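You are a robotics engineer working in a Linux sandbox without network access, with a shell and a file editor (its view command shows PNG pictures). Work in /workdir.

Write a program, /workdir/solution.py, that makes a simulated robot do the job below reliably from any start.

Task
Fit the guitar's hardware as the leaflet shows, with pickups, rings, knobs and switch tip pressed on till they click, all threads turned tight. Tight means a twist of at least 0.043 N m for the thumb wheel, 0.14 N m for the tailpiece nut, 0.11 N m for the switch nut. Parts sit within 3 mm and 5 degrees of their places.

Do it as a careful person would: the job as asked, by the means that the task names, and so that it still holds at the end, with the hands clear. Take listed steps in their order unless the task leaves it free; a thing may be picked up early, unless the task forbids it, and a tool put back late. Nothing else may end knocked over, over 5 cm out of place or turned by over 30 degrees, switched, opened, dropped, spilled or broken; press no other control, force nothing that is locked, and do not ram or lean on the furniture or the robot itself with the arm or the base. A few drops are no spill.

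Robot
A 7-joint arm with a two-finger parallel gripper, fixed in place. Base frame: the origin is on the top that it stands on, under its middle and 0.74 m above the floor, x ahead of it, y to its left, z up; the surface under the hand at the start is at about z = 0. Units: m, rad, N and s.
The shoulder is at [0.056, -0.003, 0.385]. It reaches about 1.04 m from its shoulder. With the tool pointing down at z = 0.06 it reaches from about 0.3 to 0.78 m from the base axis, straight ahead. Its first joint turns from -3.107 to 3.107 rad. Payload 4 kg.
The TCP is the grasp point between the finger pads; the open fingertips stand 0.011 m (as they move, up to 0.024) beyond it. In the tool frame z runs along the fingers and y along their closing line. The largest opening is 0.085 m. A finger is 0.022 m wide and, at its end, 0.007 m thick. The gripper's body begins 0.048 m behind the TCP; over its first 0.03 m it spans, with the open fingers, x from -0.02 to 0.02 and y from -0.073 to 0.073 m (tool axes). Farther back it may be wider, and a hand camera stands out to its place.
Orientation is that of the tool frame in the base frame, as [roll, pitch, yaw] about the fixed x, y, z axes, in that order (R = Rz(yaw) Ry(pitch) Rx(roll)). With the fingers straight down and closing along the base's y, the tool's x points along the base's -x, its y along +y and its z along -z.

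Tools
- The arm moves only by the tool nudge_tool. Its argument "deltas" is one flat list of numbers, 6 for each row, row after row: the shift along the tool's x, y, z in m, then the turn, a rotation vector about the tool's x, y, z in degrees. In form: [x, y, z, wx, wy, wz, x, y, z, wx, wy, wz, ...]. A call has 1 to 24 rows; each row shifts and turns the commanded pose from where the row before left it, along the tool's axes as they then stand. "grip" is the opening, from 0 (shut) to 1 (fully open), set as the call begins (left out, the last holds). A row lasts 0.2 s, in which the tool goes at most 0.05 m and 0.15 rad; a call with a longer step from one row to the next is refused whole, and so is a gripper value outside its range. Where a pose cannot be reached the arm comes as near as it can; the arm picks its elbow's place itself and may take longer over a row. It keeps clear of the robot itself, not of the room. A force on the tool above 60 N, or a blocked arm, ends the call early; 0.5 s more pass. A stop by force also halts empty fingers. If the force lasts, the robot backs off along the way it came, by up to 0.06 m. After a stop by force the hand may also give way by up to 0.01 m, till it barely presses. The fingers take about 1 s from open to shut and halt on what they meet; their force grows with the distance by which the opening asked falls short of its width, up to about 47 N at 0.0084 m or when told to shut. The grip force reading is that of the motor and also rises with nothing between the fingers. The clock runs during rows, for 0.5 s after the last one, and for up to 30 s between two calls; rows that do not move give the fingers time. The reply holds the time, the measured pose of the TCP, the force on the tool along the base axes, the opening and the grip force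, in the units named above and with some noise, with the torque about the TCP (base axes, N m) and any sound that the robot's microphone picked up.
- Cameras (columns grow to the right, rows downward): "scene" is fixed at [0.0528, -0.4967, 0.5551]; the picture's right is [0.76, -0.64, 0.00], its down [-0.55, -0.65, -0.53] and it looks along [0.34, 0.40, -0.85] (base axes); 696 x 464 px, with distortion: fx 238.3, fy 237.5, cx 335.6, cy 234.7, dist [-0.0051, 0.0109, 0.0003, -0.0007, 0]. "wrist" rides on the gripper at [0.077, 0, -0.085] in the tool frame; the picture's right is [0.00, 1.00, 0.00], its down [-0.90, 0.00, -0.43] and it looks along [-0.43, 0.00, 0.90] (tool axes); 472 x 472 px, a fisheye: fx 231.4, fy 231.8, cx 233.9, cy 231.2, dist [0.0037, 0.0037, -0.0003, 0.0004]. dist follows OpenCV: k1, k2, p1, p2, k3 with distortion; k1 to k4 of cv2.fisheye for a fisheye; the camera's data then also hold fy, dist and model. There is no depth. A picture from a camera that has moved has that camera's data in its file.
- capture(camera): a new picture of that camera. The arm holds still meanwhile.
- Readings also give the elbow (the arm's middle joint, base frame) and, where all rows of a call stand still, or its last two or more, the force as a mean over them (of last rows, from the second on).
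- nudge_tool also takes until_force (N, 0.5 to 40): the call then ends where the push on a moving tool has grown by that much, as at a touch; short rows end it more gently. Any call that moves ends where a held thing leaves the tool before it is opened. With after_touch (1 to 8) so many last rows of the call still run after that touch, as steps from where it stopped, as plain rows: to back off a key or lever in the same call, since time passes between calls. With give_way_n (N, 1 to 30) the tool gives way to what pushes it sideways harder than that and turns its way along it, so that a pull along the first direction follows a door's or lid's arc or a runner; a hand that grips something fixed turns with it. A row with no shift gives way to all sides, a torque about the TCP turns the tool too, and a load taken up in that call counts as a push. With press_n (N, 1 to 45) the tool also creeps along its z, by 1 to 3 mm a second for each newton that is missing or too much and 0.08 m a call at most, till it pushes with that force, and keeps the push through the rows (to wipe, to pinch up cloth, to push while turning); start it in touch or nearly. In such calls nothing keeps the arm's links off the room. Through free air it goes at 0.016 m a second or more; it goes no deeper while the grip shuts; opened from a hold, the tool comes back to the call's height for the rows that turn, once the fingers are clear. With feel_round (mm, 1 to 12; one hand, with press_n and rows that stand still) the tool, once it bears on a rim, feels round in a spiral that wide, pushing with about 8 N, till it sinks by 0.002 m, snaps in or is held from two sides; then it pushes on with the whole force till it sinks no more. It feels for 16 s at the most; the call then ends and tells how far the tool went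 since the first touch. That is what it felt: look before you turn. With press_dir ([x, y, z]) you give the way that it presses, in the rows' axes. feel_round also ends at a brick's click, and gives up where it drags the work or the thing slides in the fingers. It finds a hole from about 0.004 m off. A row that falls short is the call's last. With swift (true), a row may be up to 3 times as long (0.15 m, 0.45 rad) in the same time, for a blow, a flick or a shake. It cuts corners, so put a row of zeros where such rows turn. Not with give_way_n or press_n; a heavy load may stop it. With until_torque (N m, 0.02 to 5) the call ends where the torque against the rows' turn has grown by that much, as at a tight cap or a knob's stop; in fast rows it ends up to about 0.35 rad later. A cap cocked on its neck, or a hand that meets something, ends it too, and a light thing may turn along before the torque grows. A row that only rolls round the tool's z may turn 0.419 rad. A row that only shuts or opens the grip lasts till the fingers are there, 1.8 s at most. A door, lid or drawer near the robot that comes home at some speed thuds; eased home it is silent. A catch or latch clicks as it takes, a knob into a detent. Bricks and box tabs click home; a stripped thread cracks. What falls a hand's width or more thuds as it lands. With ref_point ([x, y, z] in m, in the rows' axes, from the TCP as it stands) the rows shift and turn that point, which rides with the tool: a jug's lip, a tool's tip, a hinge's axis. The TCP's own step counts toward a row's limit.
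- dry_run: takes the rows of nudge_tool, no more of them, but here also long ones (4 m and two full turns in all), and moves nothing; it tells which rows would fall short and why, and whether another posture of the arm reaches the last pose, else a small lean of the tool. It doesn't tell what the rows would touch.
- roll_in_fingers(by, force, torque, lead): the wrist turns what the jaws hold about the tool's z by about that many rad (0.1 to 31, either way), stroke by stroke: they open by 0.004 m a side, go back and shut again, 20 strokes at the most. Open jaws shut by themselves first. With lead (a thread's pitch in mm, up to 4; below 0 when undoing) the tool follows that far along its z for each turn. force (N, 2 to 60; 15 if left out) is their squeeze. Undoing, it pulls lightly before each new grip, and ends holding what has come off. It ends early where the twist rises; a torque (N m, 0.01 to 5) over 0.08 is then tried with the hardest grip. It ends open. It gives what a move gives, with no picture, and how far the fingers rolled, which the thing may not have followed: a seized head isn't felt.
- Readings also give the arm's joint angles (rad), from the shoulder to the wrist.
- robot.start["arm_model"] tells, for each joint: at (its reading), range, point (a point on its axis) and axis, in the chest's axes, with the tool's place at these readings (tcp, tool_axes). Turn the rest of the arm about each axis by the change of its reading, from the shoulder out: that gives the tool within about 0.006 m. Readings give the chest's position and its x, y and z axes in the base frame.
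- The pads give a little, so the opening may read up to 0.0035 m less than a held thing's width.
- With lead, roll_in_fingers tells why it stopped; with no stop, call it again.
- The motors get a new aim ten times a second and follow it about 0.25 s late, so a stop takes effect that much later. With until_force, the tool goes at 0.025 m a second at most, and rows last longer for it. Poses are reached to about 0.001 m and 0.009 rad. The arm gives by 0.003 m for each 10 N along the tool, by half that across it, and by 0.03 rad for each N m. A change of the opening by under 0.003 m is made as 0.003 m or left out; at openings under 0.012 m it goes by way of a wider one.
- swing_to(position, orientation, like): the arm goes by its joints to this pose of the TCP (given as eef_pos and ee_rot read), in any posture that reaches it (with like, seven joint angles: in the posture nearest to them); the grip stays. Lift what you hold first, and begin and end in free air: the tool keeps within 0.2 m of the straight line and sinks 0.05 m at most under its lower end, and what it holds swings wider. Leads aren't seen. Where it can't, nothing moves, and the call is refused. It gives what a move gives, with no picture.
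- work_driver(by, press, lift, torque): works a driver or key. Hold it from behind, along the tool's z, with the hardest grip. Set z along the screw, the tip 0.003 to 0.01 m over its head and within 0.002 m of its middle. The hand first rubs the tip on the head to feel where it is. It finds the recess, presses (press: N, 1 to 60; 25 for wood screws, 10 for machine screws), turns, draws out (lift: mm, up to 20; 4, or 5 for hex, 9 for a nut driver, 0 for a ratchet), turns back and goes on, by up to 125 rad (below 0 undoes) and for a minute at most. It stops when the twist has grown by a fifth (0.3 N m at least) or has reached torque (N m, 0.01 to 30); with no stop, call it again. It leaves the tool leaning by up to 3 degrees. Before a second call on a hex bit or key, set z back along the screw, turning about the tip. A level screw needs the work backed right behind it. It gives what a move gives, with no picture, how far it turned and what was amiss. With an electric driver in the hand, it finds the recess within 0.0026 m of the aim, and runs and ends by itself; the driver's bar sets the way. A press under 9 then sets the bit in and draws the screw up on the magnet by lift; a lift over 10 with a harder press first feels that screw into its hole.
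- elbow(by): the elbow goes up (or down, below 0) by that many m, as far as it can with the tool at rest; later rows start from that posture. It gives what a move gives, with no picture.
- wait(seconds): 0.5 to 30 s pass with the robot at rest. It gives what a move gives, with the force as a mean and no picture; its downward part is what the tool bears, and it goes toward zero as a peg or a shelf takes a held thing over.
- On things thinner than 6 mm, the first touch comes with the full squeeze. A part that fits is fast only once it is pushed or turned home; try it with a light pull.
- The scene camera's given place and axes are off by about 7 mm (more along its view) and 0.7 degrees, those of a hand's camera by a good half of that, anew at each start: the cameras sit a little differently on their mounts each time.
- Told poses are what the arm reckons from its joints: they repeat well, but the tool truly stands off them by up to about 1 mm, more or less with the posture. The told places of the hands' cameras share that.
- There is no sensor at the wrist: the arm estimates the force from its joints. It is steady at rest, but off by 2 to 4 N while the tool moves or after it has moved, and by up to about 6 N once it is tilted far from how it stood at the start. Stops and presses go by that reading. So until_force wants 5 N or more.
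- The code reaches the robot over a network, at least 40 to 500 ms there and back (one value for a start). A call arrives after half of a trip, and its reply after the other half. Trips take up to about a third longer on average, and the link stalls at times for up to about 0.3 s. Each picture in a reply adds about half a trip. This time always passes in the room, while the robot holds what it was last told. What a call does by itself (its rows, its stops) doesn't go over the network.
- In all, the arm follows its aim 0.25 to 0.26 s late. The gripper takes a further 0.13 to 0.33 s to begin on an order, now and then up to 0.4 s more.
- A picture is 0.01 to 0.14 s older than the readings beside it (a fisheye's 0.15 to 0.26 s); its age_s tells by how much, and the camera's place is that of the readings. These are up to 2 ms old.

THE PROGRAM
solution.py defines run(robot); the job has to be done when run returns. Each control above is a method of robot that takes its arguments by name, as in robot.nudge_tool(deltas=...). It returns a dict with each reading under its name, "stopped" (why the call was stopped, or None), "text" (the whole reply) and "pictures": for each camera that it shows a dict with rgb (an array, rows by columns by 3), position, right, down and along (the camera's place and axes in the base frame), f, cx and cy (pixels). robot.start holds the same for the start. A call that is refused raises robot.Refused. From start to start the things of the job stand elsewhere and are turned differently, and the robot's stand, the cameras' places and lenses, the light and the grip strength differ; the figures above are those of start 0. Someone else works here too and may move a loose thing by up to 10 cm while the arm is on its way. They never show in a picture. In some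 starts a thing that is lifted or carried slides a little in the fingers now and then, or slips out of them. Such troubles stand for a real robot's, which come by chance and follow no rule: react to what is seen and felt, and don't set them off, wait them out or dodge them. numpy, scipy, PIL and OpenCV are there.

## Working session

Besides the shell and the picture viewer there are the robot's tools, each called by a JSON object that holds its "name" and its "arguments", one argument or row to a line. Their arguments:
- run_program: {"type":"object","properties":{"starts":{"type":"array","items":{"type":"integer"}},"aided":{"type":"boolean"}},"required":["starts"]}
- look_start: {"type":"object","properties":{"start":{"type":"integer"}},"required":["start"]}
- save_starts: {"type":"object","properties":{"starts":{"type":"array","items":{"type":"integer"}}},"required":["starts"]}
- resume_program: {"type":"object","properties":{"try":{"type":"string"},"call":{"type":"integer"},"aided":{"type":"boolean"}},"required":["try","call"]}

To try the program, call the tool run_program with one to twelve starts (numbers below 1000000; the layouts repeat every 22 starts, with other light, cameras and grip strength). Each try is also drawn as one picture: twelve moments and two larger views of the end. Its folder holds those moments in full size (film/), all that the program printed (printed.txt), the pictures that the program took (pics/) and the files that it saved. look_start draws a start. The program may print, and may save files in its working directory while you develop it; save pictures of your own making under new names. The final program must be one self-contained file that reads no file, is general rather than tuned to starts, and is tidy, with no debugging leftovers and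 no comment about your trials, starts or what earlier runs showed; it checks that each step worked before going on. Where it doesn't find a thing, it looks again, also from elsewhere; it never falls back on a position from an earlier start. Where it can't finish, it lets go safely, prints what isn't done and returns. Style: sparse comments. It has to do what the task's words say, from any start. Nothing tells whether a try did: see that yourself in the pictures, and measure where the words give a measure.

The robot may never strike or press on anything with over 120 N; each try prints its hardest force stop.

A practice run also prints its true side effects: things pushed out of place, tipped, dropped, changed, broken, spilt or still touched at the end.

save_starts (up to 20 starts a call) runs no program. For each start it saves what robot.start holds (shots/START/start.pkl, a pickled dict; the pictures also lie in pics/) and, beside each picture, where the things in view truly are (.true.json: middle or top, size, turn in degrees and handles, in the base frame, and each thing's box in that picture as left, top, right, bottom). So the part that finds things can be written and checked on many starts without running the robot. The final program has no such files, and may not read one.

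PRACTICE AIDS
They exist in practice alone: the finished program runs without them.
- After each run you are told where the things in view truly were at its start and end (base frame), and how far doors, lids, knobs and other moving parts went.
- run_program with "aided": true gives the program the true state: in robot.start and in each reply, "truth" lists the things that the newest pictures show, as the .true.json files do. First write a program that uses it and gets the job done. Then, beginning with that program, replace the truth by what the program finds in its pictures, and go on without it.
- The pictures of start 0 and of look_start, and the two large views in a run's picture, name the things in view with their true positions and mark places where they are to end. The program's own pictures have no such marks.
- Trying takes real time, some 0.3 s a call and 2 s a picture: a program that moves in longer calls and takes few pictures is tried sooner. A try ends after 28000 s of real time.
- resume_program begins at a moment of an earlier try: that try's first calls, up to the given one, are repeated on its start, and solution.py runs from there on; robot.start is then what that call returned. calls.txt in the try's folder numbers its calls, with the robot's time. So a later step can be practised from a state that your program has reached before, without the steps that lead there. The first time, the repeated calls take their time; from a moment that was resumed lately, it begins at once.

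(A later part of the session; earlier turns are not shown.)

```bash
cd /workdir; cat src/j_fitter.py
```

```text
LEANS = both_ways(0.04, 0.1, 0.18, 0.27, 0.36, 0.45)
STEEP_LEANS = [-0.75, -0.87, -1.0]
PIVOT = 155.0  # where along the guitar it turns when its neck is pushed
Take = namedtuple("Take", "pose width opening")


class Fitter(Scout):
    """Fetches the parts and fits them."""

    def __init__(self, robot):
        super().__init__(robot)
        self.held = self.grasp = self.placed = None

    def takes(self, part, odd=False):
        """Ways to take a part with their costs, one for each way that it can sit in the fingers."""
        kind, (across, along, up), solids = part.kind, part.axes.T, self.room.solids(part)
        if not part.upright:
            level = heading(bearing(up) + PI / 2)
            handles = [([way], part.centre, 2 * part.extent(level)) for way in (level, -level)]
        elif kind.round:
            handles = [([heading(yaw) for yaw in np.arange(24) * PI / 12], part.centre, kind.size[0])]
        else:
            handles = [(across, part.centre, kind.size[0])]
            if odd and kind.size[1] < 75:
                handles.append((along, part.centre, kind.size[1]))
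            elif odd and kind is RING:
                handles += [(along, part.centre + side * 40.2 * along, 9.5) for side in (1, -1)]
            elif odd:
                handles += [(across, part.centre + side * 22 * along, kind.size[0]) for side in (1, -1)]
            handles = [([sign * way], point, width) for way, point, width in handles for sign in (1, -1)]
        heights = sorted({kind.hold, max(kind.hold, 1.5)}) if part.upright else [1.5]
        for (ways, point, width), lean in product(handles, LEANS + ([] if part.upright else STEEP_LEANS)):
            for height, spare in product(heights, (11, 6)):
                poses = [grip_pose(point, pointing(bearing(way) - PI / 2, lean), width, part.bottom + height)
                         for way in ways]
                cost, pose = self.easiest(poses, width + spare, solids)
                if pose is not None:
                    yield cost + (spare < 11), Take(pose, width, width + spare)
                    break

    def seating(self, job, grasp):
        """The cost of bringing a part in this grasp to its place, and the tool's pose there or None."""
        kind = job.kind
        yaws = np.arange(24) * PI / 12 if kind.round else (PI / 2, -PI / 2)
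        poses = [grasp.pose(seated(job, self.room.guitar, kind.engaged, yaw)) for yaw in yaws]
        poses = [pose for pose in poses if abs(pose[1][2, 1]) < 0.05 and pose[1][2, 2] < -0.6]
        return self.easiest(poses, grasp.width + 6, self.room.solids())

    def direct_take(self, part, job):
        """The best way to take the part that also suits its place, or None."""
        best = math.inf, None
        if 0.3 < part.axes[2, 2] and not part.upright:
            return None
        for cost, take in self.takes(part):
            if cost < best[0]:
                cost += self.seating(job, Grasp.of(part, *take.pose, take.width))[0]
                best = min(best, (cost, take), key=lambda pair: pair[0])
        return best[1]

    def any_take(self, part):
        return min(self.takes(part, odd=True), key=lambda pair: pair[0], default=(0, None))[1]

    def check_hold(self):
        if not -4.5 < self.opening - self.grasp.width < 2:
            raise Trouble(f"the {self.held.kind.name} is not in the fingers")

    def pick(self, part, take):
        tcp, axes = take.pose
        self.grip(take.opening)
        self.travel(tcp + 55 * UP, axes)
        if not still_there(part, self.look(), self.room):
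            raise Lost(part)
        self.move(tcp + (2 * part.extent(UP) + 12) * UP, step=12)
        self.settle(tcp + (2 * part.extent(UP) + 4) * UP, axes)
        if not self.lower(tcp[2] + 2, 3) and self.tcp[2] > tcp[2] + 3:
            raise Lost(part)
        self.settle(tcp, axes)
        self.held, self.grasp = part, Grasp.of(part, tcp, axes, take.width)
        self.load = np.c_[(part.corners() - tcp) @ axes, np.full(27, 2)]
        self.room.loose.remove(part)
        self.grip(take.width - part.kind.squeeze)
        self.check_hold()
        self.move(self.aim[0] + 25 * UP, step=6)
        self.check_hold()

    def release(self, spare=6):
        self.grip(self.grasp.width + spare)
        self.held = self.grasp = self.load = None
        self.lift(35)

    def free_spots(self, solids):
        """Places on the table with room round them, the handiest first."""
        (left, right), (front, back) = AREA
        spots = vec(*(self.room.place(x, y) for x, y in
                      product(range(left + 50, right - 50, 20), range(front + 50, back - 50, 20))))
        room = gaps(spots, solids).min(1) - max(self.held.kind.size) / 2
        radius = np.linalg.norm((spots - self.chain.shoulder)[:, :2], axis=1)
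        cost = np.abs(radius - 450) + 0.5 * np.linalg.norm(spots - self.tcp, axis=1) - 4 * np.minimum(room, 60)
        return spots[np.argsort(cost)][room[np.argsort(cost)] > 22]

    def put_down(self, job=None):
        """Sets the held part on the table, so that it can be taken for the job if one is given."""
        part, solids = self.held, self.room.solids()
        for spot, turn in product(self.free_spots(solids)[:60:6], both_ways(0.5, 1, 1.5, 2, 2.5, 3)):
            axes = spin(turn + self.inward(spot) - self.inward(part.centre)) @ part.axes
            there = Part(part.kind, at_height(spot, part.extent(UP)), axes)
            _, pose = self.easiest([self.grasp.pose(there)], self.grasp.width + 10, solids, 6)
            if axes[2, 2] > 0.6:
                there = Part(part.kind, at_height(spot, part.kind.size[2] / 2), spin(bearing(axes[:, 0])))
            if pose is not None and (job is None or self.direct_take(there, job)):
                self.travel(pose[0] + 35 * UP, pose[1])
                self.check_hold()
                self.lower(pose[0][2] - 0.5)
                self.release(10)
                self.room.loose.insert(0, there)
                return
        raise Trouble(f"there is no room to set the {part.kind.name} down")

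    def turn_guitar(self, yaw):
        """Eases the neck aside until the guitar has this yaw."""
        guitar = self.room.guitar
        for _ in range(3):
            turn = wrap(yaw - guitar.pose[2])
            if abs(turn) < 0.015:
                return
            turn += math.copysign(0.012, turn)
            pivot, neck = guitar.place(0, PIVOT, 0), self.room.neck()
            solids = np.array([solid for solid in self.room.solids() if tuple(solid) not in neck[:-1]])
            poses = [grip_pose(guitar.place(0, y, 48), pointing(guitar.pose[2] + side, lean), 56, 36)
                     for y, side, lean in product((-300, -250, -350), (PI / 2, -PI / 2), LEANS[:1])]

            def turned(tcp, axes, angle):
                return pivot + spin(angle) @ (tcp - pivot), spin(angle) @ axes

            _, pose = self.easiest([pose for pose in poses if self.effort(*turned(*pose, turn)) < math.inf], 66, solids)
            if pose is None:
                raise Trouble("the neck is out of reach")
            self.grip(66)
            self.travel(pose[0] + 40 * UP, pose[1])
            if not self.lower(pose[0][2], 4):
                raise Trouble("the fingers did not pass the neck")
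            self.grip(42)
            guitar.pose = vec(*turned(at_height(guitar.pose, 0), np.eye(3), turn)[0][:2], yaw)
            self.move(*turned(*pose, turn), step=3, rest=2, slack=8)
            self.grip(66)
            self.lift(50)
            self.grip(85)
            self.register()

    def uncover(self, part):
        """Turns the guitar just so far that the fingers can get at the part."""
        guitar = self.room.guitar
        pose, pivot = guitar.pose, guitar.place(0, PIVOT, 0)
        best = math.inf, None
        for turn in both_ways(0.06, 0.1, 0.14, 0.18):
            angle = self.room.frame[2] + turn - pose[2]
            guitar.pose = vec(*(pivot + spin(angle) @ (at_height(pose, 0) - pivot))[:2], pose[2] + angle)
            cost = min((cost for cost, _ in self.takes(part)), default=math.inf) + 12 * abs(turn)
            best = min(best, (cost, guitar.pose[2]), key=lambda pair: pair[0])
        guitar.pose = pose
        if best[1] is not None:
            self.turn_guitar(best[1])

    def candidates(self, kind):
        """Yields parts of a kind, and looks farther afield whenever none is known."""
        for shift, turn in ((None, 0), (80, 0), (0, 0.16), (80, -0.16), (40, 0)):
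            if shift is not None:
                self.turn_guitar(self.room.frame[2] + turn)
                self.survey(shift)
            for _ in range(8):
                part = next((part for part in self.room.loose if part.kind is kind), None)
                if part is None:
                    break
                yield part

    def fetch(self, job):
        for part in self.candidates(job.kind):
            if self.any_take(part) is None:
                self.uncover(part)
            part = self.inspect(part)
            if part is None or part.kind is not job.kind:
                continue
            take = self.direct_take(part, job)
            if take:
                return self.pick(part, take)
            take = self.any_take(part)
            if take:
                self.pick(part, take)
                self.put_down(job)
        raise Trouble(f"no {job.kind.name} could be taken")

    def put_on(self, job):
        kind = job.kind
        self.check_guitar(job)
        _, pose = self.seating(job, self.grasp)
        if pose is None:
            raise Trouble(f"the {kind.name}'s place is out of reach")
        tcp, axes = pose
        self.travel(at_height(tcp, max(CARRY, tcp[2] + 45)), axes)
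        self.check_hold()
        zero, solids, self.clicked = tcp[2] - kind.engaged, self.room.solids(), False
        goal = next((height for height in np.arange(kind.rest, kind.engaged, 0.5) if
                     clearance(solids, at_height(tcp, zero + height), axes, self.grasp.width + 6) > 1), kind.engaged)
        self.move(at_height(tcp, zero + 36), step=12)
        self.settle(at_height(tcp, zero + (30 if kind is PLATE else kind.catch + 3)), axes)
        for reach in (3, 6, None):
            self.lower(zero + goal - (1.5 if goal == kind.rest else 0))
            self.check_hold()
            if self.tcp[2] < zero + goal + 1.3 or reach is None:
                break
            self.push(8, feel_round=reach)
        if self.tcp[2] > zero + kind.engaged + (3 if kind.thread else 1.3):
            raise Trouble(f"the {kind.name} did not go on")
        self.placed = job
        self.release()

    def touch(self, job, height):
        """Feels for the job's part from over this height. Returns that of its underside, or None."""
        kind = job.kind
        top = self.room.guitar.place(job.x, job.y, TOP + kind.home + kind.size[2])
        yaws = np.arange(24) * PI / 12 if kind.round else (0, PI)
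        poses = [(top - axes @ vec(PAD * np.sign(lean), 0, overhang(kind.straddle)), axes)
                 for lean in LEANS for axes in (pointing(self.room.guitar.pose[2] + yaw, lean) for yaw in yaws)]
        _, pose = self.easiest(poses, kind.straddle, self.room.solids(), 0.5)
        if pose is None:
            raise Trouble(f"the {kind.name}'s place is out of reach")
        (tcp, axes), zero = pose, pose[0][2] - kind.home
        self.grip(kind.straddle)
        self.travel(at_height(tcp, zero + max(height + 12, 32 - kind.size[2])), axes)
        self.settle(at_height(tcp, zero + height + 4), axes)
        self.lower(tcp[2] - 4.5)
        return self.tcp[2] - zero if self.tcp[2] > tcp[2] - 2.7 else None

    def press(self):
        """Presses on from a touch until the part clicks."""
        for force in (15, 25, 35, 45):
            if not self.clicked:
                self.push(force)
        for _ in range(3):
            if not self.clicked and self.force[2] < 53:
                self.send([[*(-self.axes[2] / 1000), 0, 0, 0], self.STILL])

    def nut_pose(self, job, yaw, lean):
        nut = seated(job, self.room.guitar, job.kind.home)
        return grip_pose(nut.centre, pointing(self.inward(nut.centre) + yaw, lean), job.kind.size[0],
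                         nut.bottom + job.kind.hold)

    def reach_nut(self, job, yaws, leans):
        """Sets the open fingers round a nut, with a lean at which they can pass all these yaws."""
        opening, solids = job.kind.size[0] + 9, self.room.solids()
        for lean in leans:
            poses = [self.nut_pose(job, yaw, lean) for yaw in yaws]
            if all(self.easiest([pose], opening, solids)[1] is not None for pose in poses):
                tcp, axes = poses[0]
                self.grip(opening)
                self.travel(tcp + 30 * UP, axes)
                if not self.lower(tcp[2] + 2, 4):
                    raise Trouble(f"the fingers did not pass the {job.kind.name}")
                return self.settle(tcp, axes)
        raise Trouble(f"the {job.kind.name} is out of reach")

    def run_down(self, job, angle):
        """Turns a nut in strokes round its own axis, which also a leaning hand can do."""
        width, stroke, rows = job.kind.size[0], 2.1, 15
        self.reach_nut(job, (stroke / 2, 0, -stroke / 2), (0, 0.18, 0.27, 0.36))
        centre = seated(job, self.room.guitar, job.kind.home).centre
        point = (self.axes.T @ (centre - self.tcp) / 1000).tolist()
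        turn = np.degrees(-self.axes[2] * stroke / rows)
        start = self.tcp, self.axes
        for _ in range(math.ceil(angle / stroke)):
            self.send([self.STILL] + [[0, 0, 0, *turn]] * rows, grip=(width - 9) / 85, ref_point=point)
            if self.stopped or not -4.5 < self.opening - width < 2.5:
                raise Trouble(f"the {job.kind.name} could not be turned")
            self.send([self.STILL] + [[0, 0, 0, *-turn]] * rows, grip=(width + 9) / 85, ref_point=point)
            if not self.is_at(*start, 2.5):
                raise Trouble("the hand lost its place")
        self.lift(30)

    def screw(self, job, height):
        """Turns a nut until it sinks no more, then tries its twist. Returns its height."""
        kind = job.kind
        for _ in range(6):
            self.lift(10)
            before = height
            self.run_down(job, max(6, kind.thread * (height - kind.home) / (kind.rest - kind.home)))
            height = self.touch(job, before)
            if height is None or before - height < 0.35:
                break
        self.lift(10)
        self.reach_nut(job, (0, 0.5, -0.5), (0, 0.04, 0.1, 0.18, 0.27))
        self.call("roll_in_fingers", by=0.5, torque=kind.twist, lead=0.8)
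        tight = "twist" in self.text
        self.grip(kind.size[0] + 9)
        return height if tight else None

    def fasten(self, job):
        """Makes a part that was put on fast. Raises Lost if it is not on its place."""
        kind = job.kind
        height = self.touch(job, kind.catch)
        if height is not None and height > kind.rest + 1.5 and not kind.thread:
            self.push(12)
            self.lift(10)
            height = self.touch(job, height)
        if height is None or height > kind.rest + 3:
            self.placed = None
            raise Lost(seated(job, self.room.guitar, kind.home))
        if kind.thread:
            height = self.screw(job, height)
        elif kind.clicks:
            self.press()
            self.lift(20)
            height = self.touch(job, height)
        self.lift(30)
        if height is None or abs(height - kind.home) > 1.8 or (kind.clicks and not self.clicked):
            raise Trouble(f"the {kind.name} is not home")

    def recover(self, trouble):
        """Frees the hand after a trouble and looks for a part that went astray."""
        part = trouble.part if isinstance(trouble, Lost) else None
        if self.held and self.opening > self.grasp.width - 4.5 and self.opening < self.grasp.width + 2:
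            self.lift(35)
            return self.put_down()
        if self.held:
            part = Part(self.held.kind, self.tcp, self.held.axes)
        if part in self.room.loose:
            self.room.loose.remove(part)
        elif part:
            self.room.dropped = True
        self.held = self.grasp = self.load = None
        self.grip(self.opening + 8)
        self.lift(40)
        if part:
            self.search(part.centre)

    def fit(self, job):
        if self.placed != job:
            self.fetch(job)
            self.put_on(job)
        self.fasten(job)
        self.room.fitted.append(job)
        self.room.guitar.cavities = [y for y in self.room.guitar.cavities if (0, y) != job[1:]]

    def insist(self, step, *arguments):
        trouble = None
        for _ in range(8):
            try:
                if trouble:
                    self.recover(trouble)
                return step(*arguments)
            except Trouble as error:
                print(f"Trying again: {error}")
                trouble = error
        raise trouble

    def work(self):
        self.insist(self.calibrate)
        self.insist(self.survey)
        for job in JOBS:
            self.insist(self.fit, job)
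            self.insist(self.turn_guitar, self.room.frame[2])

    def withdraw(self):
        if self.held:
            self.put_down()
        self.travel(at_height(self.chain.shoulder + 270 * heading(-0.7), 340), pointing(PI - 0.7))
        self.grip(85)


def run(robot):
    fitter = Fitter(robot)
    for step in (fitter.work, fitter.withdraw):
        try:
            step()
        except Trouble as trouble:
            print(f"Stopped: {trouble}")
    missing = [job.kind.name for job in JOBS if job not in fitter.room.fitted]
    print(f"Not done: {', '.join(missing)}" if missing else "All the hardware is fitted.")
```

```bash
cd /workdir; cat dev/t_log.py dev/t_opt.py dev/rv.py dev/ds.py dev/resume.py dev/build.py dev/layouts.py; ls runs; df -h . | tail -1
```

```text
import pickle, io, time, traceback
np.set_printoptions(suppress=True, linewidth=200, precision=1)
NAMES={'guitar bridge':BRIDGE,'guitar tailpiece':TAILPIECE,'switch plate':PLATE,'guitar pickup':SILVER_PICKUP,'pickup ring':RING,'thumb wheel':WHEEL,'tailpiece nut':CAP,'volume knob':GOLD_KNOB,'tone knob':BLACK_KNOB,'switch nut':SWITCH_NUT,'switch tip':TIP}
STD = ('time', 'eef_pos', 'ee_rot', 'contact_force', 'torque', 'opening', 'finger_force', 'joint angles', 'elbow', 'joints allow', 'chest', 'mean force')
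CONST = list(LOOKS) + JOBS + [Part, Room, Guitar, Chain, Grasp]
STATE = None; FIX = 0; FIRST = 0; LAST = 99; ONLY = None
class Pk(pickle._Pickler):
    def persistent_id(s, o): return next((str(i) for i, c in enumerate(CONST) if c is o), None)
class Upk(pickle.Unpickler):
    def persistent_load(s, i): return CONST[int(i)]
class Spy:
    def __init__(s, robot): s.r = robot; s.start = robot.start; s.Refused = robot.Refused; s.n = 0; s.truth = []; s.trace = open('trace.txt', 'w'); s.pics = []; s.t = 0
    def __getattr__(s, k):
        def f(**kw):
            s.n += 1
            who = '>'.join({fr.name: 0 for fr in traceback.extract_stack()[:-1] if fr.name not in ('_run_module_as_main', '_run_code', 'call', 'send', 'run', '<module>', 'work', 'insist', 'wrapped', '<genexpr>', 'f', 'fit')})[-60:]
            d = {a: b for a, b in kw.items() if a not in ('deltas', 'like', 'orientation', 'position', 'ref_point', 'press_dir')}
            try: rep = getattr(s.r, k)(**kw)
            except s.Refused as e:
                s.n -= 1; print(s.n, who, k, 'REFUSED', e, file=s.trace, flush=True); raise
            if k == 'capture':
                s.truth = rep.get('truth', []); print(s.n, 'capture', len(s.pics), file=s.trace); s.pics.append(s.n)
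            else:
                s.t = rep['time']
                att = np.degrees(attitude(Rotation.from_euler('xyz', rep['ee_rot']).as_matrix()))
                print(s.n, '%.0f' % s.t, who, k[:5], len(kw.get('deltas', ())) // 6, d or '', np.array(rep['eef_pos']) * 1000, att, 'F', np.array(rep['contact_force']), 'w %.1f %.0fN' % (rep['opening'] * 1000, rep['finger_force']),
                      [l[:110] for l in rep['text'].split('\n') if not l.startswith(STD)] or '', file=s.trace, flush=True)
            return rep
        return f
class Done(Exception): pass
LOG = open('log.txt', 'w'); _print = print
def print(*a, **k):
    _print(*a, **k)
    if 'file' not in k: _print('>>>', *a, file=LOG, flush=True)
class Dev(Fitter):
    def __init__(s, robot):
        if STATE:
            s.__dict__.update(Upk(io.BytesIO(bytes.fromhex(STATE))).load()); s.robot = robot; robot.n = s.n + FIX
        else: super().__init__(robot)
        s.shots = []
    def say(s, *a): print('[%d %.0fs]' % (s.robot.n, s.robot.t), *a, file=LOG, flush=True)
    def err(s, part):
        T = [t for t in s.robot.truth if t['name'] in NAMES and NAMES[t['name']].size == part.kind.size]
        t = min(T, key=lambda t: apart(np.array(t['centre']) * 1000, part.centre), default=None)
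        if t is None or apart(np.array(t['centre']) * 1000, part.centre) > 120: return ''
        return 'err %s dyaw %.0f tilt %s' % (part.centre - np.array(t['centre']) * 1000, 0 if part.kind.round else np.degrees(wrap(bearing(part.axes[:, 0]) - np.radians(t['yaw']), PI)), t['tilt'])
    def desc(s, p): return '%s %.2f %s up %.2f' % (p.kind.name, p.score, unplaced(s.room.frame, p.centre).round(), p.axes[2, 2])
    def look(s):
        v = super().look(); s.shots.append((s.robot.n, v.told, v.focal, v.centre, v.bend, v.opening, s.robot.truth))
        if s.held: s.say('held', s.err(Part(s.held.kind, s.tcp + s.axes @ s.grasp.offset, s.axes @ s.grasp.turn)), 'exp tilt %.0f' % np.degrees(np.arccos(np.clip((s.axes @ s.grasp.turn)[2, 2], -1, 1))))
        return v
    def dump(s, name):
        s.n = s.robot.n; f = io.BytesIO(); Pk(f).dump({k: v for k, v in s.__dict__.items() if k not in ('robot', 'shots')}); open(name, 'wb').write(f.getvalue())
        pickle.dump(s.shots, open('shots.pkl', 'wb'))
    def calibrate(s):
        super().calibrate(); s.say('guitar', s.room.guitar.pose * [1, 1, 57.3], 'mount', s.mount, 'gains', s.gains * 10)
    def register(s):
        super().register(); s.say('register', (s.room.guitar.pose - s.room.frame) * [1, 1, 57.3])
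    def turn_guitar(s, yaw):
        if abs(wrap(yaw - s.room.guitar.pose[2])) >= .015: s.say('turn to %.1f' % np.degrees(yaw - s.room.frame[2]))
        super().turn_guitar(yaw)
    def note(s, views, box):
        t = time.process_time(); super().note(views, box); r = s.room
        s.say('noted', len(views), 'views %.0fs' % (time.process_time() - t), 'rail', r.rail and s.desc(r.rail), len(r.stand_ups), len(r.loose), 'lack', [k.name for k in {j.kind for j in JOBS} if sum(p.kind is k for p in r.loose) < sum(j.kind is k and j not in r.fitted for j in JOBS)], 'weak', [s.desc(p) for p in r.loose if p.score < .33])
    def inspect(s, guess):
        p = super().inspect(guess); s.say('inspect', s.desc(guess), '->', p and s.desc(p), p and s.err(p)); return p
    def pick(s, part, take):
        s.say('pick', np.degrees(attitude(take.pose[1])), 'w', take.width, take.opening); super().pick(part, take)
    def put_down(s, job=None):
        super().put_down(job); s.say('put down', s.desc(s.room.loose[0]))
    def put_on(s, job):
        super().put_on(job); s.say('put on', np.degrees(attitude(s.axes)))
    def touch(s, job, height):
        h = super().touch(job, height); s.say('touch', h and round(h, 1), 'home', job.kind.home, 'lean %.0f' % np.degrees(attitude(s.axes)[1]), 'clicked' if s.clicked else ''); return h
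    def fit(s, job):
        i = JOBS.index(job)
        if i > LAST: raise Done
        if not os.path.exists('state%02d.pkl' % i): s.dump('state%02d.pkl' % i); s.say('JOB', i, job.kind.name)
        super().fit(job)
    def work(s):
        if not STATE:
            s.insist(s.calibrate); s.insist(s.survey)
        for i, job in enumerate(JOBS):
            if job not in s.room.fitted and (ONLY is None or i in ONLY):
                s.insist(s.fit, job); s.insist(s.turn_guitar, s.room.frame[2])
import os, resource
def run(robot):
    f = Dev(Spy(robot))
    try:
        for step in (f.work, f.withdraw):
            try: step()
            except Trouble as e: print('Stopped:', e)
            except Done: pass
    except Exception: print(traceback.format_exc()[-1500:])
    f.dump('state99.pkl')
    print('Not done:', [j.kind.name for j in JOBS if j not in f.room.fitted], 'cpu %.0f' % time.process_time(), 'MB', resource.getrusage(0).ru_maxrss // 1000)

"""views of a logged run: views(run) -> {call: View}, state(run, n)"""
import sys,pickle,glob,json,io; sys.path.insert(0,'/workdir/dev')
from ds import *
import sol
CONST=list(LOOKS)+JOBS+[Part,Room,Guitar,Chain,Grasp]
class Upk(pickle.Unpickler):
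    def persistent_load(s,i): return CONST[int(i)]
def folder(run): return glob.glob('/workdir/runs/%s*'%run)[0]
def state(run,n=99): return Upk(open('%s/state%02d.pkl'%(folder(run),n),'rb')).load()
def views(run,calls=None):
    st=state(run); d=folder(run); shots=pickle.load(open(d+'/shots.pkl','rb'))
    files=sorted((f for f in glob.glob(d+'/pics/*_wrist.png') if not f.endswith('/000_wrist.png')),key=lambda f:int(f.split('/')[-1].split('_')[0]))
    files=files[len(files)-len(shots):]; out={}
    for f,(n,told,focal,centre,bend,opening,truth) in zip(files,shots):
        if calls is not None and n not in calls: continue
        j=json.load(open(f[:-3]+'json')); j['rgb']=cv2.imread(f)[:,:,::-1]
        assert np.abs(np.array(j['position'])*1000-told[0]).max()<.01,(f,n)
        out[n]=View(j,opening,st['mount'],st['gains']); out[n].truth=truth
    return out
def fitter(run,n=99):
    f=Fitter.__new__(Fitter); f.__dict__.update(state(run,n)); return f
import sys,pickle,glob,json; sys.path.insert(0,'/workdir/dev')
from sol import *
from cam import sheet
def save(f,im): cv2.imwrite(f,np.clip(im,0,255).astype(np.uint8)[:,:,::-1])
np.set_printoptions(suppress=True,linewidth=170,precision=2)
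def loadset(s):
    d=pickle.load(open(sorted(glob.glob(f'/workdir/runs/*_start{s}/data.pkl'))[-1],'rb'))
    for e in d['data']:
        p=dict(e['pic']); p['rgb']=cv2.imdecode(p['rgb'],1); e['view']=View(p,e['opening'],np.zeros(6),np.ones(3))
    w=white_balance(tagged(d,'find')); d['w']=w
    for e in d['data']: e['view'].rgb*=w
    return d
def tagged(d,*tags): return [e['view'] for e in d['data'] if e['tag'] in tags]
def gam(im,g=.75): return np.clip(255*(np.clip(im,0,255)/255.)**g,0,255).astype(np.uint8)
def calibrated(s):
    d=loadset(s); g=Guitar(d['g'].copy()); m=np.zeros(6); d['share']=g.fit(tagged(d,'cal'),m,(16,8,4,2))
    for e in d['data']: e['view'].remount(m)
    g.trace_edge(tagged(d,'cal','find')); d['G']=g; d['mount']=m; return d
def ortho(v,z,x0,x1,y0,y1,res,pose=(0,0,0),lines=50,g=.7):
    X,Y=np.meshgrid(np.arange(x0,x1,res),np.arange(y0,y1,res),indexing='ij')
    im,sh=v.plan(placed(pose,np.dstack([X,Y,0*X+z]))); im=gam(im,g)
    if lines:
        for u in range(-1000,1000,lines):
            i=int((u-x0)/res); j=int((u-y0)/res)
            if 0<=i<im.shape[0]: im[i,::4]=(255,255,0); cv2.putText(im,str(u),(2,i-2),0,.4,(255,0,0))
            if 0<=j<im.shape[1]: im[::4,j]=(255,255,0); cv2.putText(im,str(u),(j+2,12),0,.4,(255,0,0))
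    return im
NAMES={'guitar bridge':BRIDGE,'guitar tailpiece':TAILPIECE,'switch plate':PLATE,'guitar pickup':SILVER_PICKUP,'pickup ring':RING,'thumb wheel':WHEEL,'tailpiece nut':CAP,'volume knob':GOLD_KNOB,'tone knob':BLACK_KNOB,'switch nut':SWITCH_NUT,'switch tip':TIP}
def true_part(t): return Part(NAMES[t['name']],np.array(t['centre'])*1000,spin(np.radians(t['yaw'])))
def room_of(d):
    r=Room(vec(60,0,385)); r.guitar=d["G"]; r.frame=d["G"].pose; return r
def overlay(part,v,solids,half=40,zoom=5):
    p=v.pixels(part.centre).round().astype(int); im=cv2.getRectSubPix(gam(v.rgb),(2*half+1,2*half+1),tuple(map(float,p)))
    im=cv2.resize(im,None,fx=zoom,fy=zoom,interpolation=cv2.INTER_CUBIC)
    for q in v.pixels(visible_edges(part,v,solids)[0]+part.centre): cv2.circle(im,tuple((((q-p+half+.5)*zoom-.5)*4).astype(int).tolist()),4,(255,0,0),-1,cv2.LINE_AA,2)
    return im
def tile(ims,n):
    ims=list(ims)+[ims[0]*0]*(-len(ims)%n); return np.vstack([np.hstack(ims[i:i+n]) for i in range(0,len(ims),n)])
"""python dev/resume.py RUN JOB [LAST] [ONLY,..] -> builds solution.py that resumes there"""
import sys,glob,pickle,subprocess,io
run=glob.glob('/workdir/runs/%s*'%sys.argv[1])[0]; job=int(sys.argv[2])
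b=open('%s/state%02d.pkl'%(run,job),'rb').read()
class Any:
    def __init__(s,*a,**k): pass
    def __new__(c,*a,**k): return object.__new__(c)
class U(pickle.Unpickler):
    def persistent_load(s,i): return Any
n=U(io.BytesIO(b)).load()['n']
open('/workdir/dev/t_opt.py','w').write('LAST=%s\nONLY=%s\nSTATE=%r\n'%(sys.argv[3] if len(sys.argv)>3 else 99,'[%s]'%sys.argv[4] if len(sys.argv)>4 else None,b.hex()))
subprocess.run(['python','/workdir/dev/build.py','t_log.py','t_opt.py'])
print('try',run.split('/')[-1],'call',n)
import sys,glob
src='\n\n'.join(open(f).read().rstrip('\n')+'\n' for f in sorted(glob.glob('/workdir/src/*.py')))
for t in sys.argv[1:]: src+='\n\n'+open('/workdir/dev/'+t).read()
open('/workdir/solution.py','w').write(src)
open('/workdir/dev/sol.py','w').write('\n\n'.join(open(f).read().rstrip('\n')+'\n' for f in sorted(glob.glob('/workdir/src/*.py'))))
import json,glob,numpy as np
def things(s):
    out={}
    for f in glob.glob(f'/workdir/shots/{s}/pics/*.true.json'):
        for t in json.load(open(f))['things']:
            out[(t['name'],round(t['centre'][0]*200),round(t['centre'][1]*200))]=t
    return list(out.values())
if __name__=='__main__':
  for s in range(22):
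    T=things(s)
    print(s,len(T),'; '.join('%s %d,%d,%d y%d%s'%(t['name'].replace('guitar ','').replace('pickup ','').replace('thumb ','').replace('tailpiece nut','cap').replace(' knob','').replace('switch ','s'),*(np.array(t['centre'])*1000).round(),t['yaw'],' T%d'%t['tilt'] if t['tilt'] else '') for t in sorted(T,key=lambda t:t['name'])))
002_start1
004_start0
005_start1
006_start1
007_start1
008_start8
009_start1
010_start1
011_start1
012_start1
013_start1
014_start20
014_start5
015_start2
015_start20
015_start3
015_start8
016_start20
016_start8
017_start8
018_start8
019_start8
020_start8
021_start8
022_start1
023_start1
024_start1
025_start1
026_start0
026_start13
026_start19
026_start2
026_start20
026_start3
026_start4
026_start5
026_start7
026_start8
/dev/vda        252G  2.7G   79G   4% /
```

```bash
cd /workdir; sed -n '765,800p' runs/026_start7/trace.txt | cut -c1-260; cat runs/026_start7/log.txt | tail -30 | cut -c1-200
```

```text
764 1745 put_on>check_guitar>look_from>look wait 0 {'seconds': 0.5} [281.8 -28.9 215. ] [-149.2   -0.1] F [-1.   0.4 -0.7] w 14.0 33N 
765 capture 74
766 1748 put_on>travel>swing swing 0  [307.2  71.1 135. ] [-180.1   10.3] F [-2.6 -1.6  0.5] w 14.0 33N 
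767 1749 put_on>move nudge 3  [306.9  70.7 107.2] [-180.1   10.3] F [-2.9 -0.5  1.3] w 14.0 33N 
768 1751 put_on>settle>move nudge 3  [306.8  70.9  96.3] [-180.1   10.3] F [-3.  -1.3  1.8] w 14.0 32N 
769 1753 put_on>lower>move nudge 9 {'until_force': 6} [307.4  70.8  80.5] [-180.1   10.3] F [-3.7 -0.5  3.3] w 14.0 33N 
770 1755 put_on>release>grip nudge 1 {'grip': 0.23529411764705882} [307.3  70.8  79.5] [-180.1   10.3] F [-3.7 -0.5  1.6] w 20.0 0N 
771 1757 put_on>release>lift nudge 5  [306.5  70.6 115.2] [-180.    10.2] F [-2.   0.2 -1.4] w 20.0 0N 
772 1758 fasten>touch>grip nudge 1 {'grip': 0.0} [306.4  70.6 115.1] [-180.1   10.3] F [-2.   0.2 -1.4] w 0.0 36N 
773 1759 fasten>touch>travel>move nudge 1  [306.8  70.6 125. ] [-180.1   10.3] F [-1.4 -0.9 -1.4] w 0.0 36N 
774 1760 fasten>touch>travel>swing swing 0  [296.9  70.3 125.7] [-180.1   10.2] F [-0.4 -0.9  0.1] w 0.0 36N 
775 1761 fasten>touch>travel>move nudge 1  [296.5  70.4 114.7] [-180.1   10.4] F [-2.  -0.9  1.8] w 0.0 36N 
776 1762 fasten>touch>settle>move nudge 3  [296.4  70.3 106.5] [-180.1   10.3] F [-1.5 -1.1  1.5] w 0.0 36N 
777 1763 fasten>touch>settle>move nudge 3  [296.7  71.3 106.5] [-180.1   10.3] F [-1.9 -1.5  1.1] w 0.0 36N 
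778 1766 fasten>touch>lower>move nudge 11 {'until_force': 6} [297.   71.7  90.1] [-180.1   10.3] F [-1.9 -0.9  1.4] w 0.0 36N ['stopped in row 11: the force on the tool changed by as much as was asked; the commanded pose now lies on the r']
779 1767 fasten>lift nudge 4  [353.9  75.8  88.4] [-180.4    5.1] F [-0.4 -0.5 -0.4] w 0.0 36N ['stops so far: 1, the hardest at 286 N', 'stopped in row 2: the force on the tool passed its limit at 286 N (the readings are from after the stop); the ']
780 1770 fetch>inspect>grip nudge 1 {'grip': 1.0} [352.6  76.3  87.1] [-180.2    4.7] F [-1.  -0.6  0.6] w 85.3 0N ['stops so far: 1, the hardest at 286 N']
781 1771 fetch>inspect>look_round>look_from>travel>move nudge 2  [352.7  71.9 124.3] [-180.2    4.7] F [-2.  -0.1 -0.5] w 85.3 0N ['stops so far: 1, the hardest at 286 N']
782 1774 fetch>inspect>look_round>look_from>travel>swing swing 0  [311.5 223.1 125. ] [-103.4   -0.2] F [-0.9 -1.5 -0.6] w 85.3 0N ['stops so far: 1, the hardest at 286 N']
783 1775 fetch>inspect>look_round>look_from>travel>move nudge 2  [312.4 223.3  93.4] [-103.5   -0.2] F [-1.3 -0.3  1.3] w 85.3 0N ['stops so far: 1, the hardest at 286 N']
784 1776 fetch>inspect>look_round>look_from>look wait 0 {'seconds': 0.5} [312.4 223.2  93.8] [-103.5   -0.2] F [-1.2 -0.3  1.4] w 85.3 0N ['stops so far: 1, the hardest at 286 N']
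785 capture 75
786 1777 fetch>inspect>look_round>look_from>travel>move nudge 2  [311.9 222.6 125.8] [-103.5   -0.2] F [-0.9  0.3 -2.2] w 85.3 0N ['stops so far: 1, the hardest at 286 N']
787 1780 fetch>inspect>look_round>look_from>travel>swing swing 0  [223.  312.5 125.6] [-117.3    0.1] F [-0.8 -1.4 -0.2] w 85.3 0N ['stops so far: 1, the hardest at 286 N']
788 1781 fetch>inspect>look_round>look_from>travel>move nudge 2  [222.3 312.3  94. ] [-117.3    0.1] F [-1.3 -0.2  1.8] w 85.3 0N ['stops so far: 1, the hardest at 286 N']
789 1782 fetch>inspect>look_round>look_from>look wait 0 {'seconds': 0.5} [222.4 312.3  94.4] [-117.3    0.1] F [-1.3 -0.1  1.8] w 85.3 0N ['stops so far: 1, the hardest at 286 N']
790 capture 76
791 1784 fetch>inspect>look_round>look_from>travel>move nudge 2  [222.5 312.4 125.7] [-117.3   -0. ] F [-1.2  0.1 -0.7] w 85.3 0N ['stops so far: 1, the hardest at 286 N']
792 1789 fetch>inspect>look_round>look_from>travel>swing swing 0  [312.4 235.2 124.9] [-38.1  -0. ] F [-2.8  0.5 -0.9] w 85.3 0N ['stops so far: 1, the hardest at 286 N']
793 1790 fetch>inspect>look_round>look_from>travel>move nudge 2  [311.9 235.2  93.2] [-38.1   0. ] F [-1.5  0.1  0.6] w 85.3 0N ['stops so far: 1, the hardest at 286 N']
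794 1792 fetch>inspect>look_round>look_from>look wait 0 {'seconds': 0.5} [312.  235.2  93.7] [-38.2   0. ] F [-1.4  0.2  0.4] w 85.3 0N ['stops so far: 1, the hardest at 286 N']
795 capture 77
796 1794 fetch>pick>grip nudge 1 {'grip': 0.5764705882352941} [312.  235.2  93.6] [-38.1  -0. ] F [-1.4  0.2  0.5] w 49.1 0N ['stops so far: 1, the hardest at 286 N']
797 1795 fetch>pick>travel>move nudge 2  [311.6 234.5 125.8] [-38.2   0. ] F [-1.2 -0.2 -1.3] w 49.1 0N ['stops so far: 1, the hardest at 286 N']
798 1803 fetch>pick>travel>swing swing 0  [279.5 330.  125.1] [-197.6   10.4] F [-2.4 -0.4  0.8] w 49.1 0N ['stops so far: 1, the hardest at 286 N']
799 1804 fetch>pick>travel>move nudge 2  [279.6 330.7  95.3] [-197.6   10.4] F [-2.7  0.8  0.6] w 49.1 0N ['stops so far: 1, the hardest at 286 N']
  File "solution.py", line 1689, in run
    try: step()
         ~~~~^^
  File "solution.py", line 1683, in work
    s.insist(s.fit, job); s.insist(s.turn_guitar, s.room.frame[2])
    ~~~~~~~~^^^^^^^^^^^^
  File "solution.py", line 1567, in insist
    self.recover(trouble)
    ~~~~~~~~~~~~^^^^^^^^^
  File "solution.py", line 1552, in recover
    self.search(part.centre)
    ~~~~~~~~~~~^^^^^^^^^^^^^
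  File "solution.py", line 1194, in search
    self.note(views, [(middle - 150, middle + 150) for middle in unplaced(self.room.frame, place)[:2]])
    ~~~~~~~~~^^^^^^^^^^^^^^^^^^^^^^^^^^^^^^^^^^^^^^^^^^^^^^^^^^^^^^^^^^^^^^^^^^^^^^^^^^^^^^^^^^^^^^^^^^
  File "solution.py", line 1661, in note
    t = time.process_time(); super().note(views, box); r = s.room
                             ~~~~~~~~~~~~^^^^^^^^^^^^
  File "solution.py", line 1201, in note
    for parts in find_parts(views, room, kinds, box, base) for part in parts if part.score > 0.17
                 ~~~~~~~~~~^^^^^^^^^^^^^^^^^^^^^^^^^^^^^^^
  File "solution.py", line 962, in find_parts
    found = [guess for guess in guesses(kind, layers if kind.round else own)
                                ~~~~~~~^^^^^^^^^^^^^^^^^^^^^^^^^^^^^^^^^^^^^
  File "solution.py", line 919, in guesses
    best, best_yaw = np.full(edges.shape[:2], -1.0), np.zeros(edges.shape[:2])
                             ^^^^^^^^^^^
AttributeError: 'float' object has no attribute 'shape'

>>> Not done: ['pickup ring', 'switch plate', 'switch nut', 'switch tip', 'gold knob', 'gold knob', 'black knob', 'black knob'] cpu 53 MB 326
```

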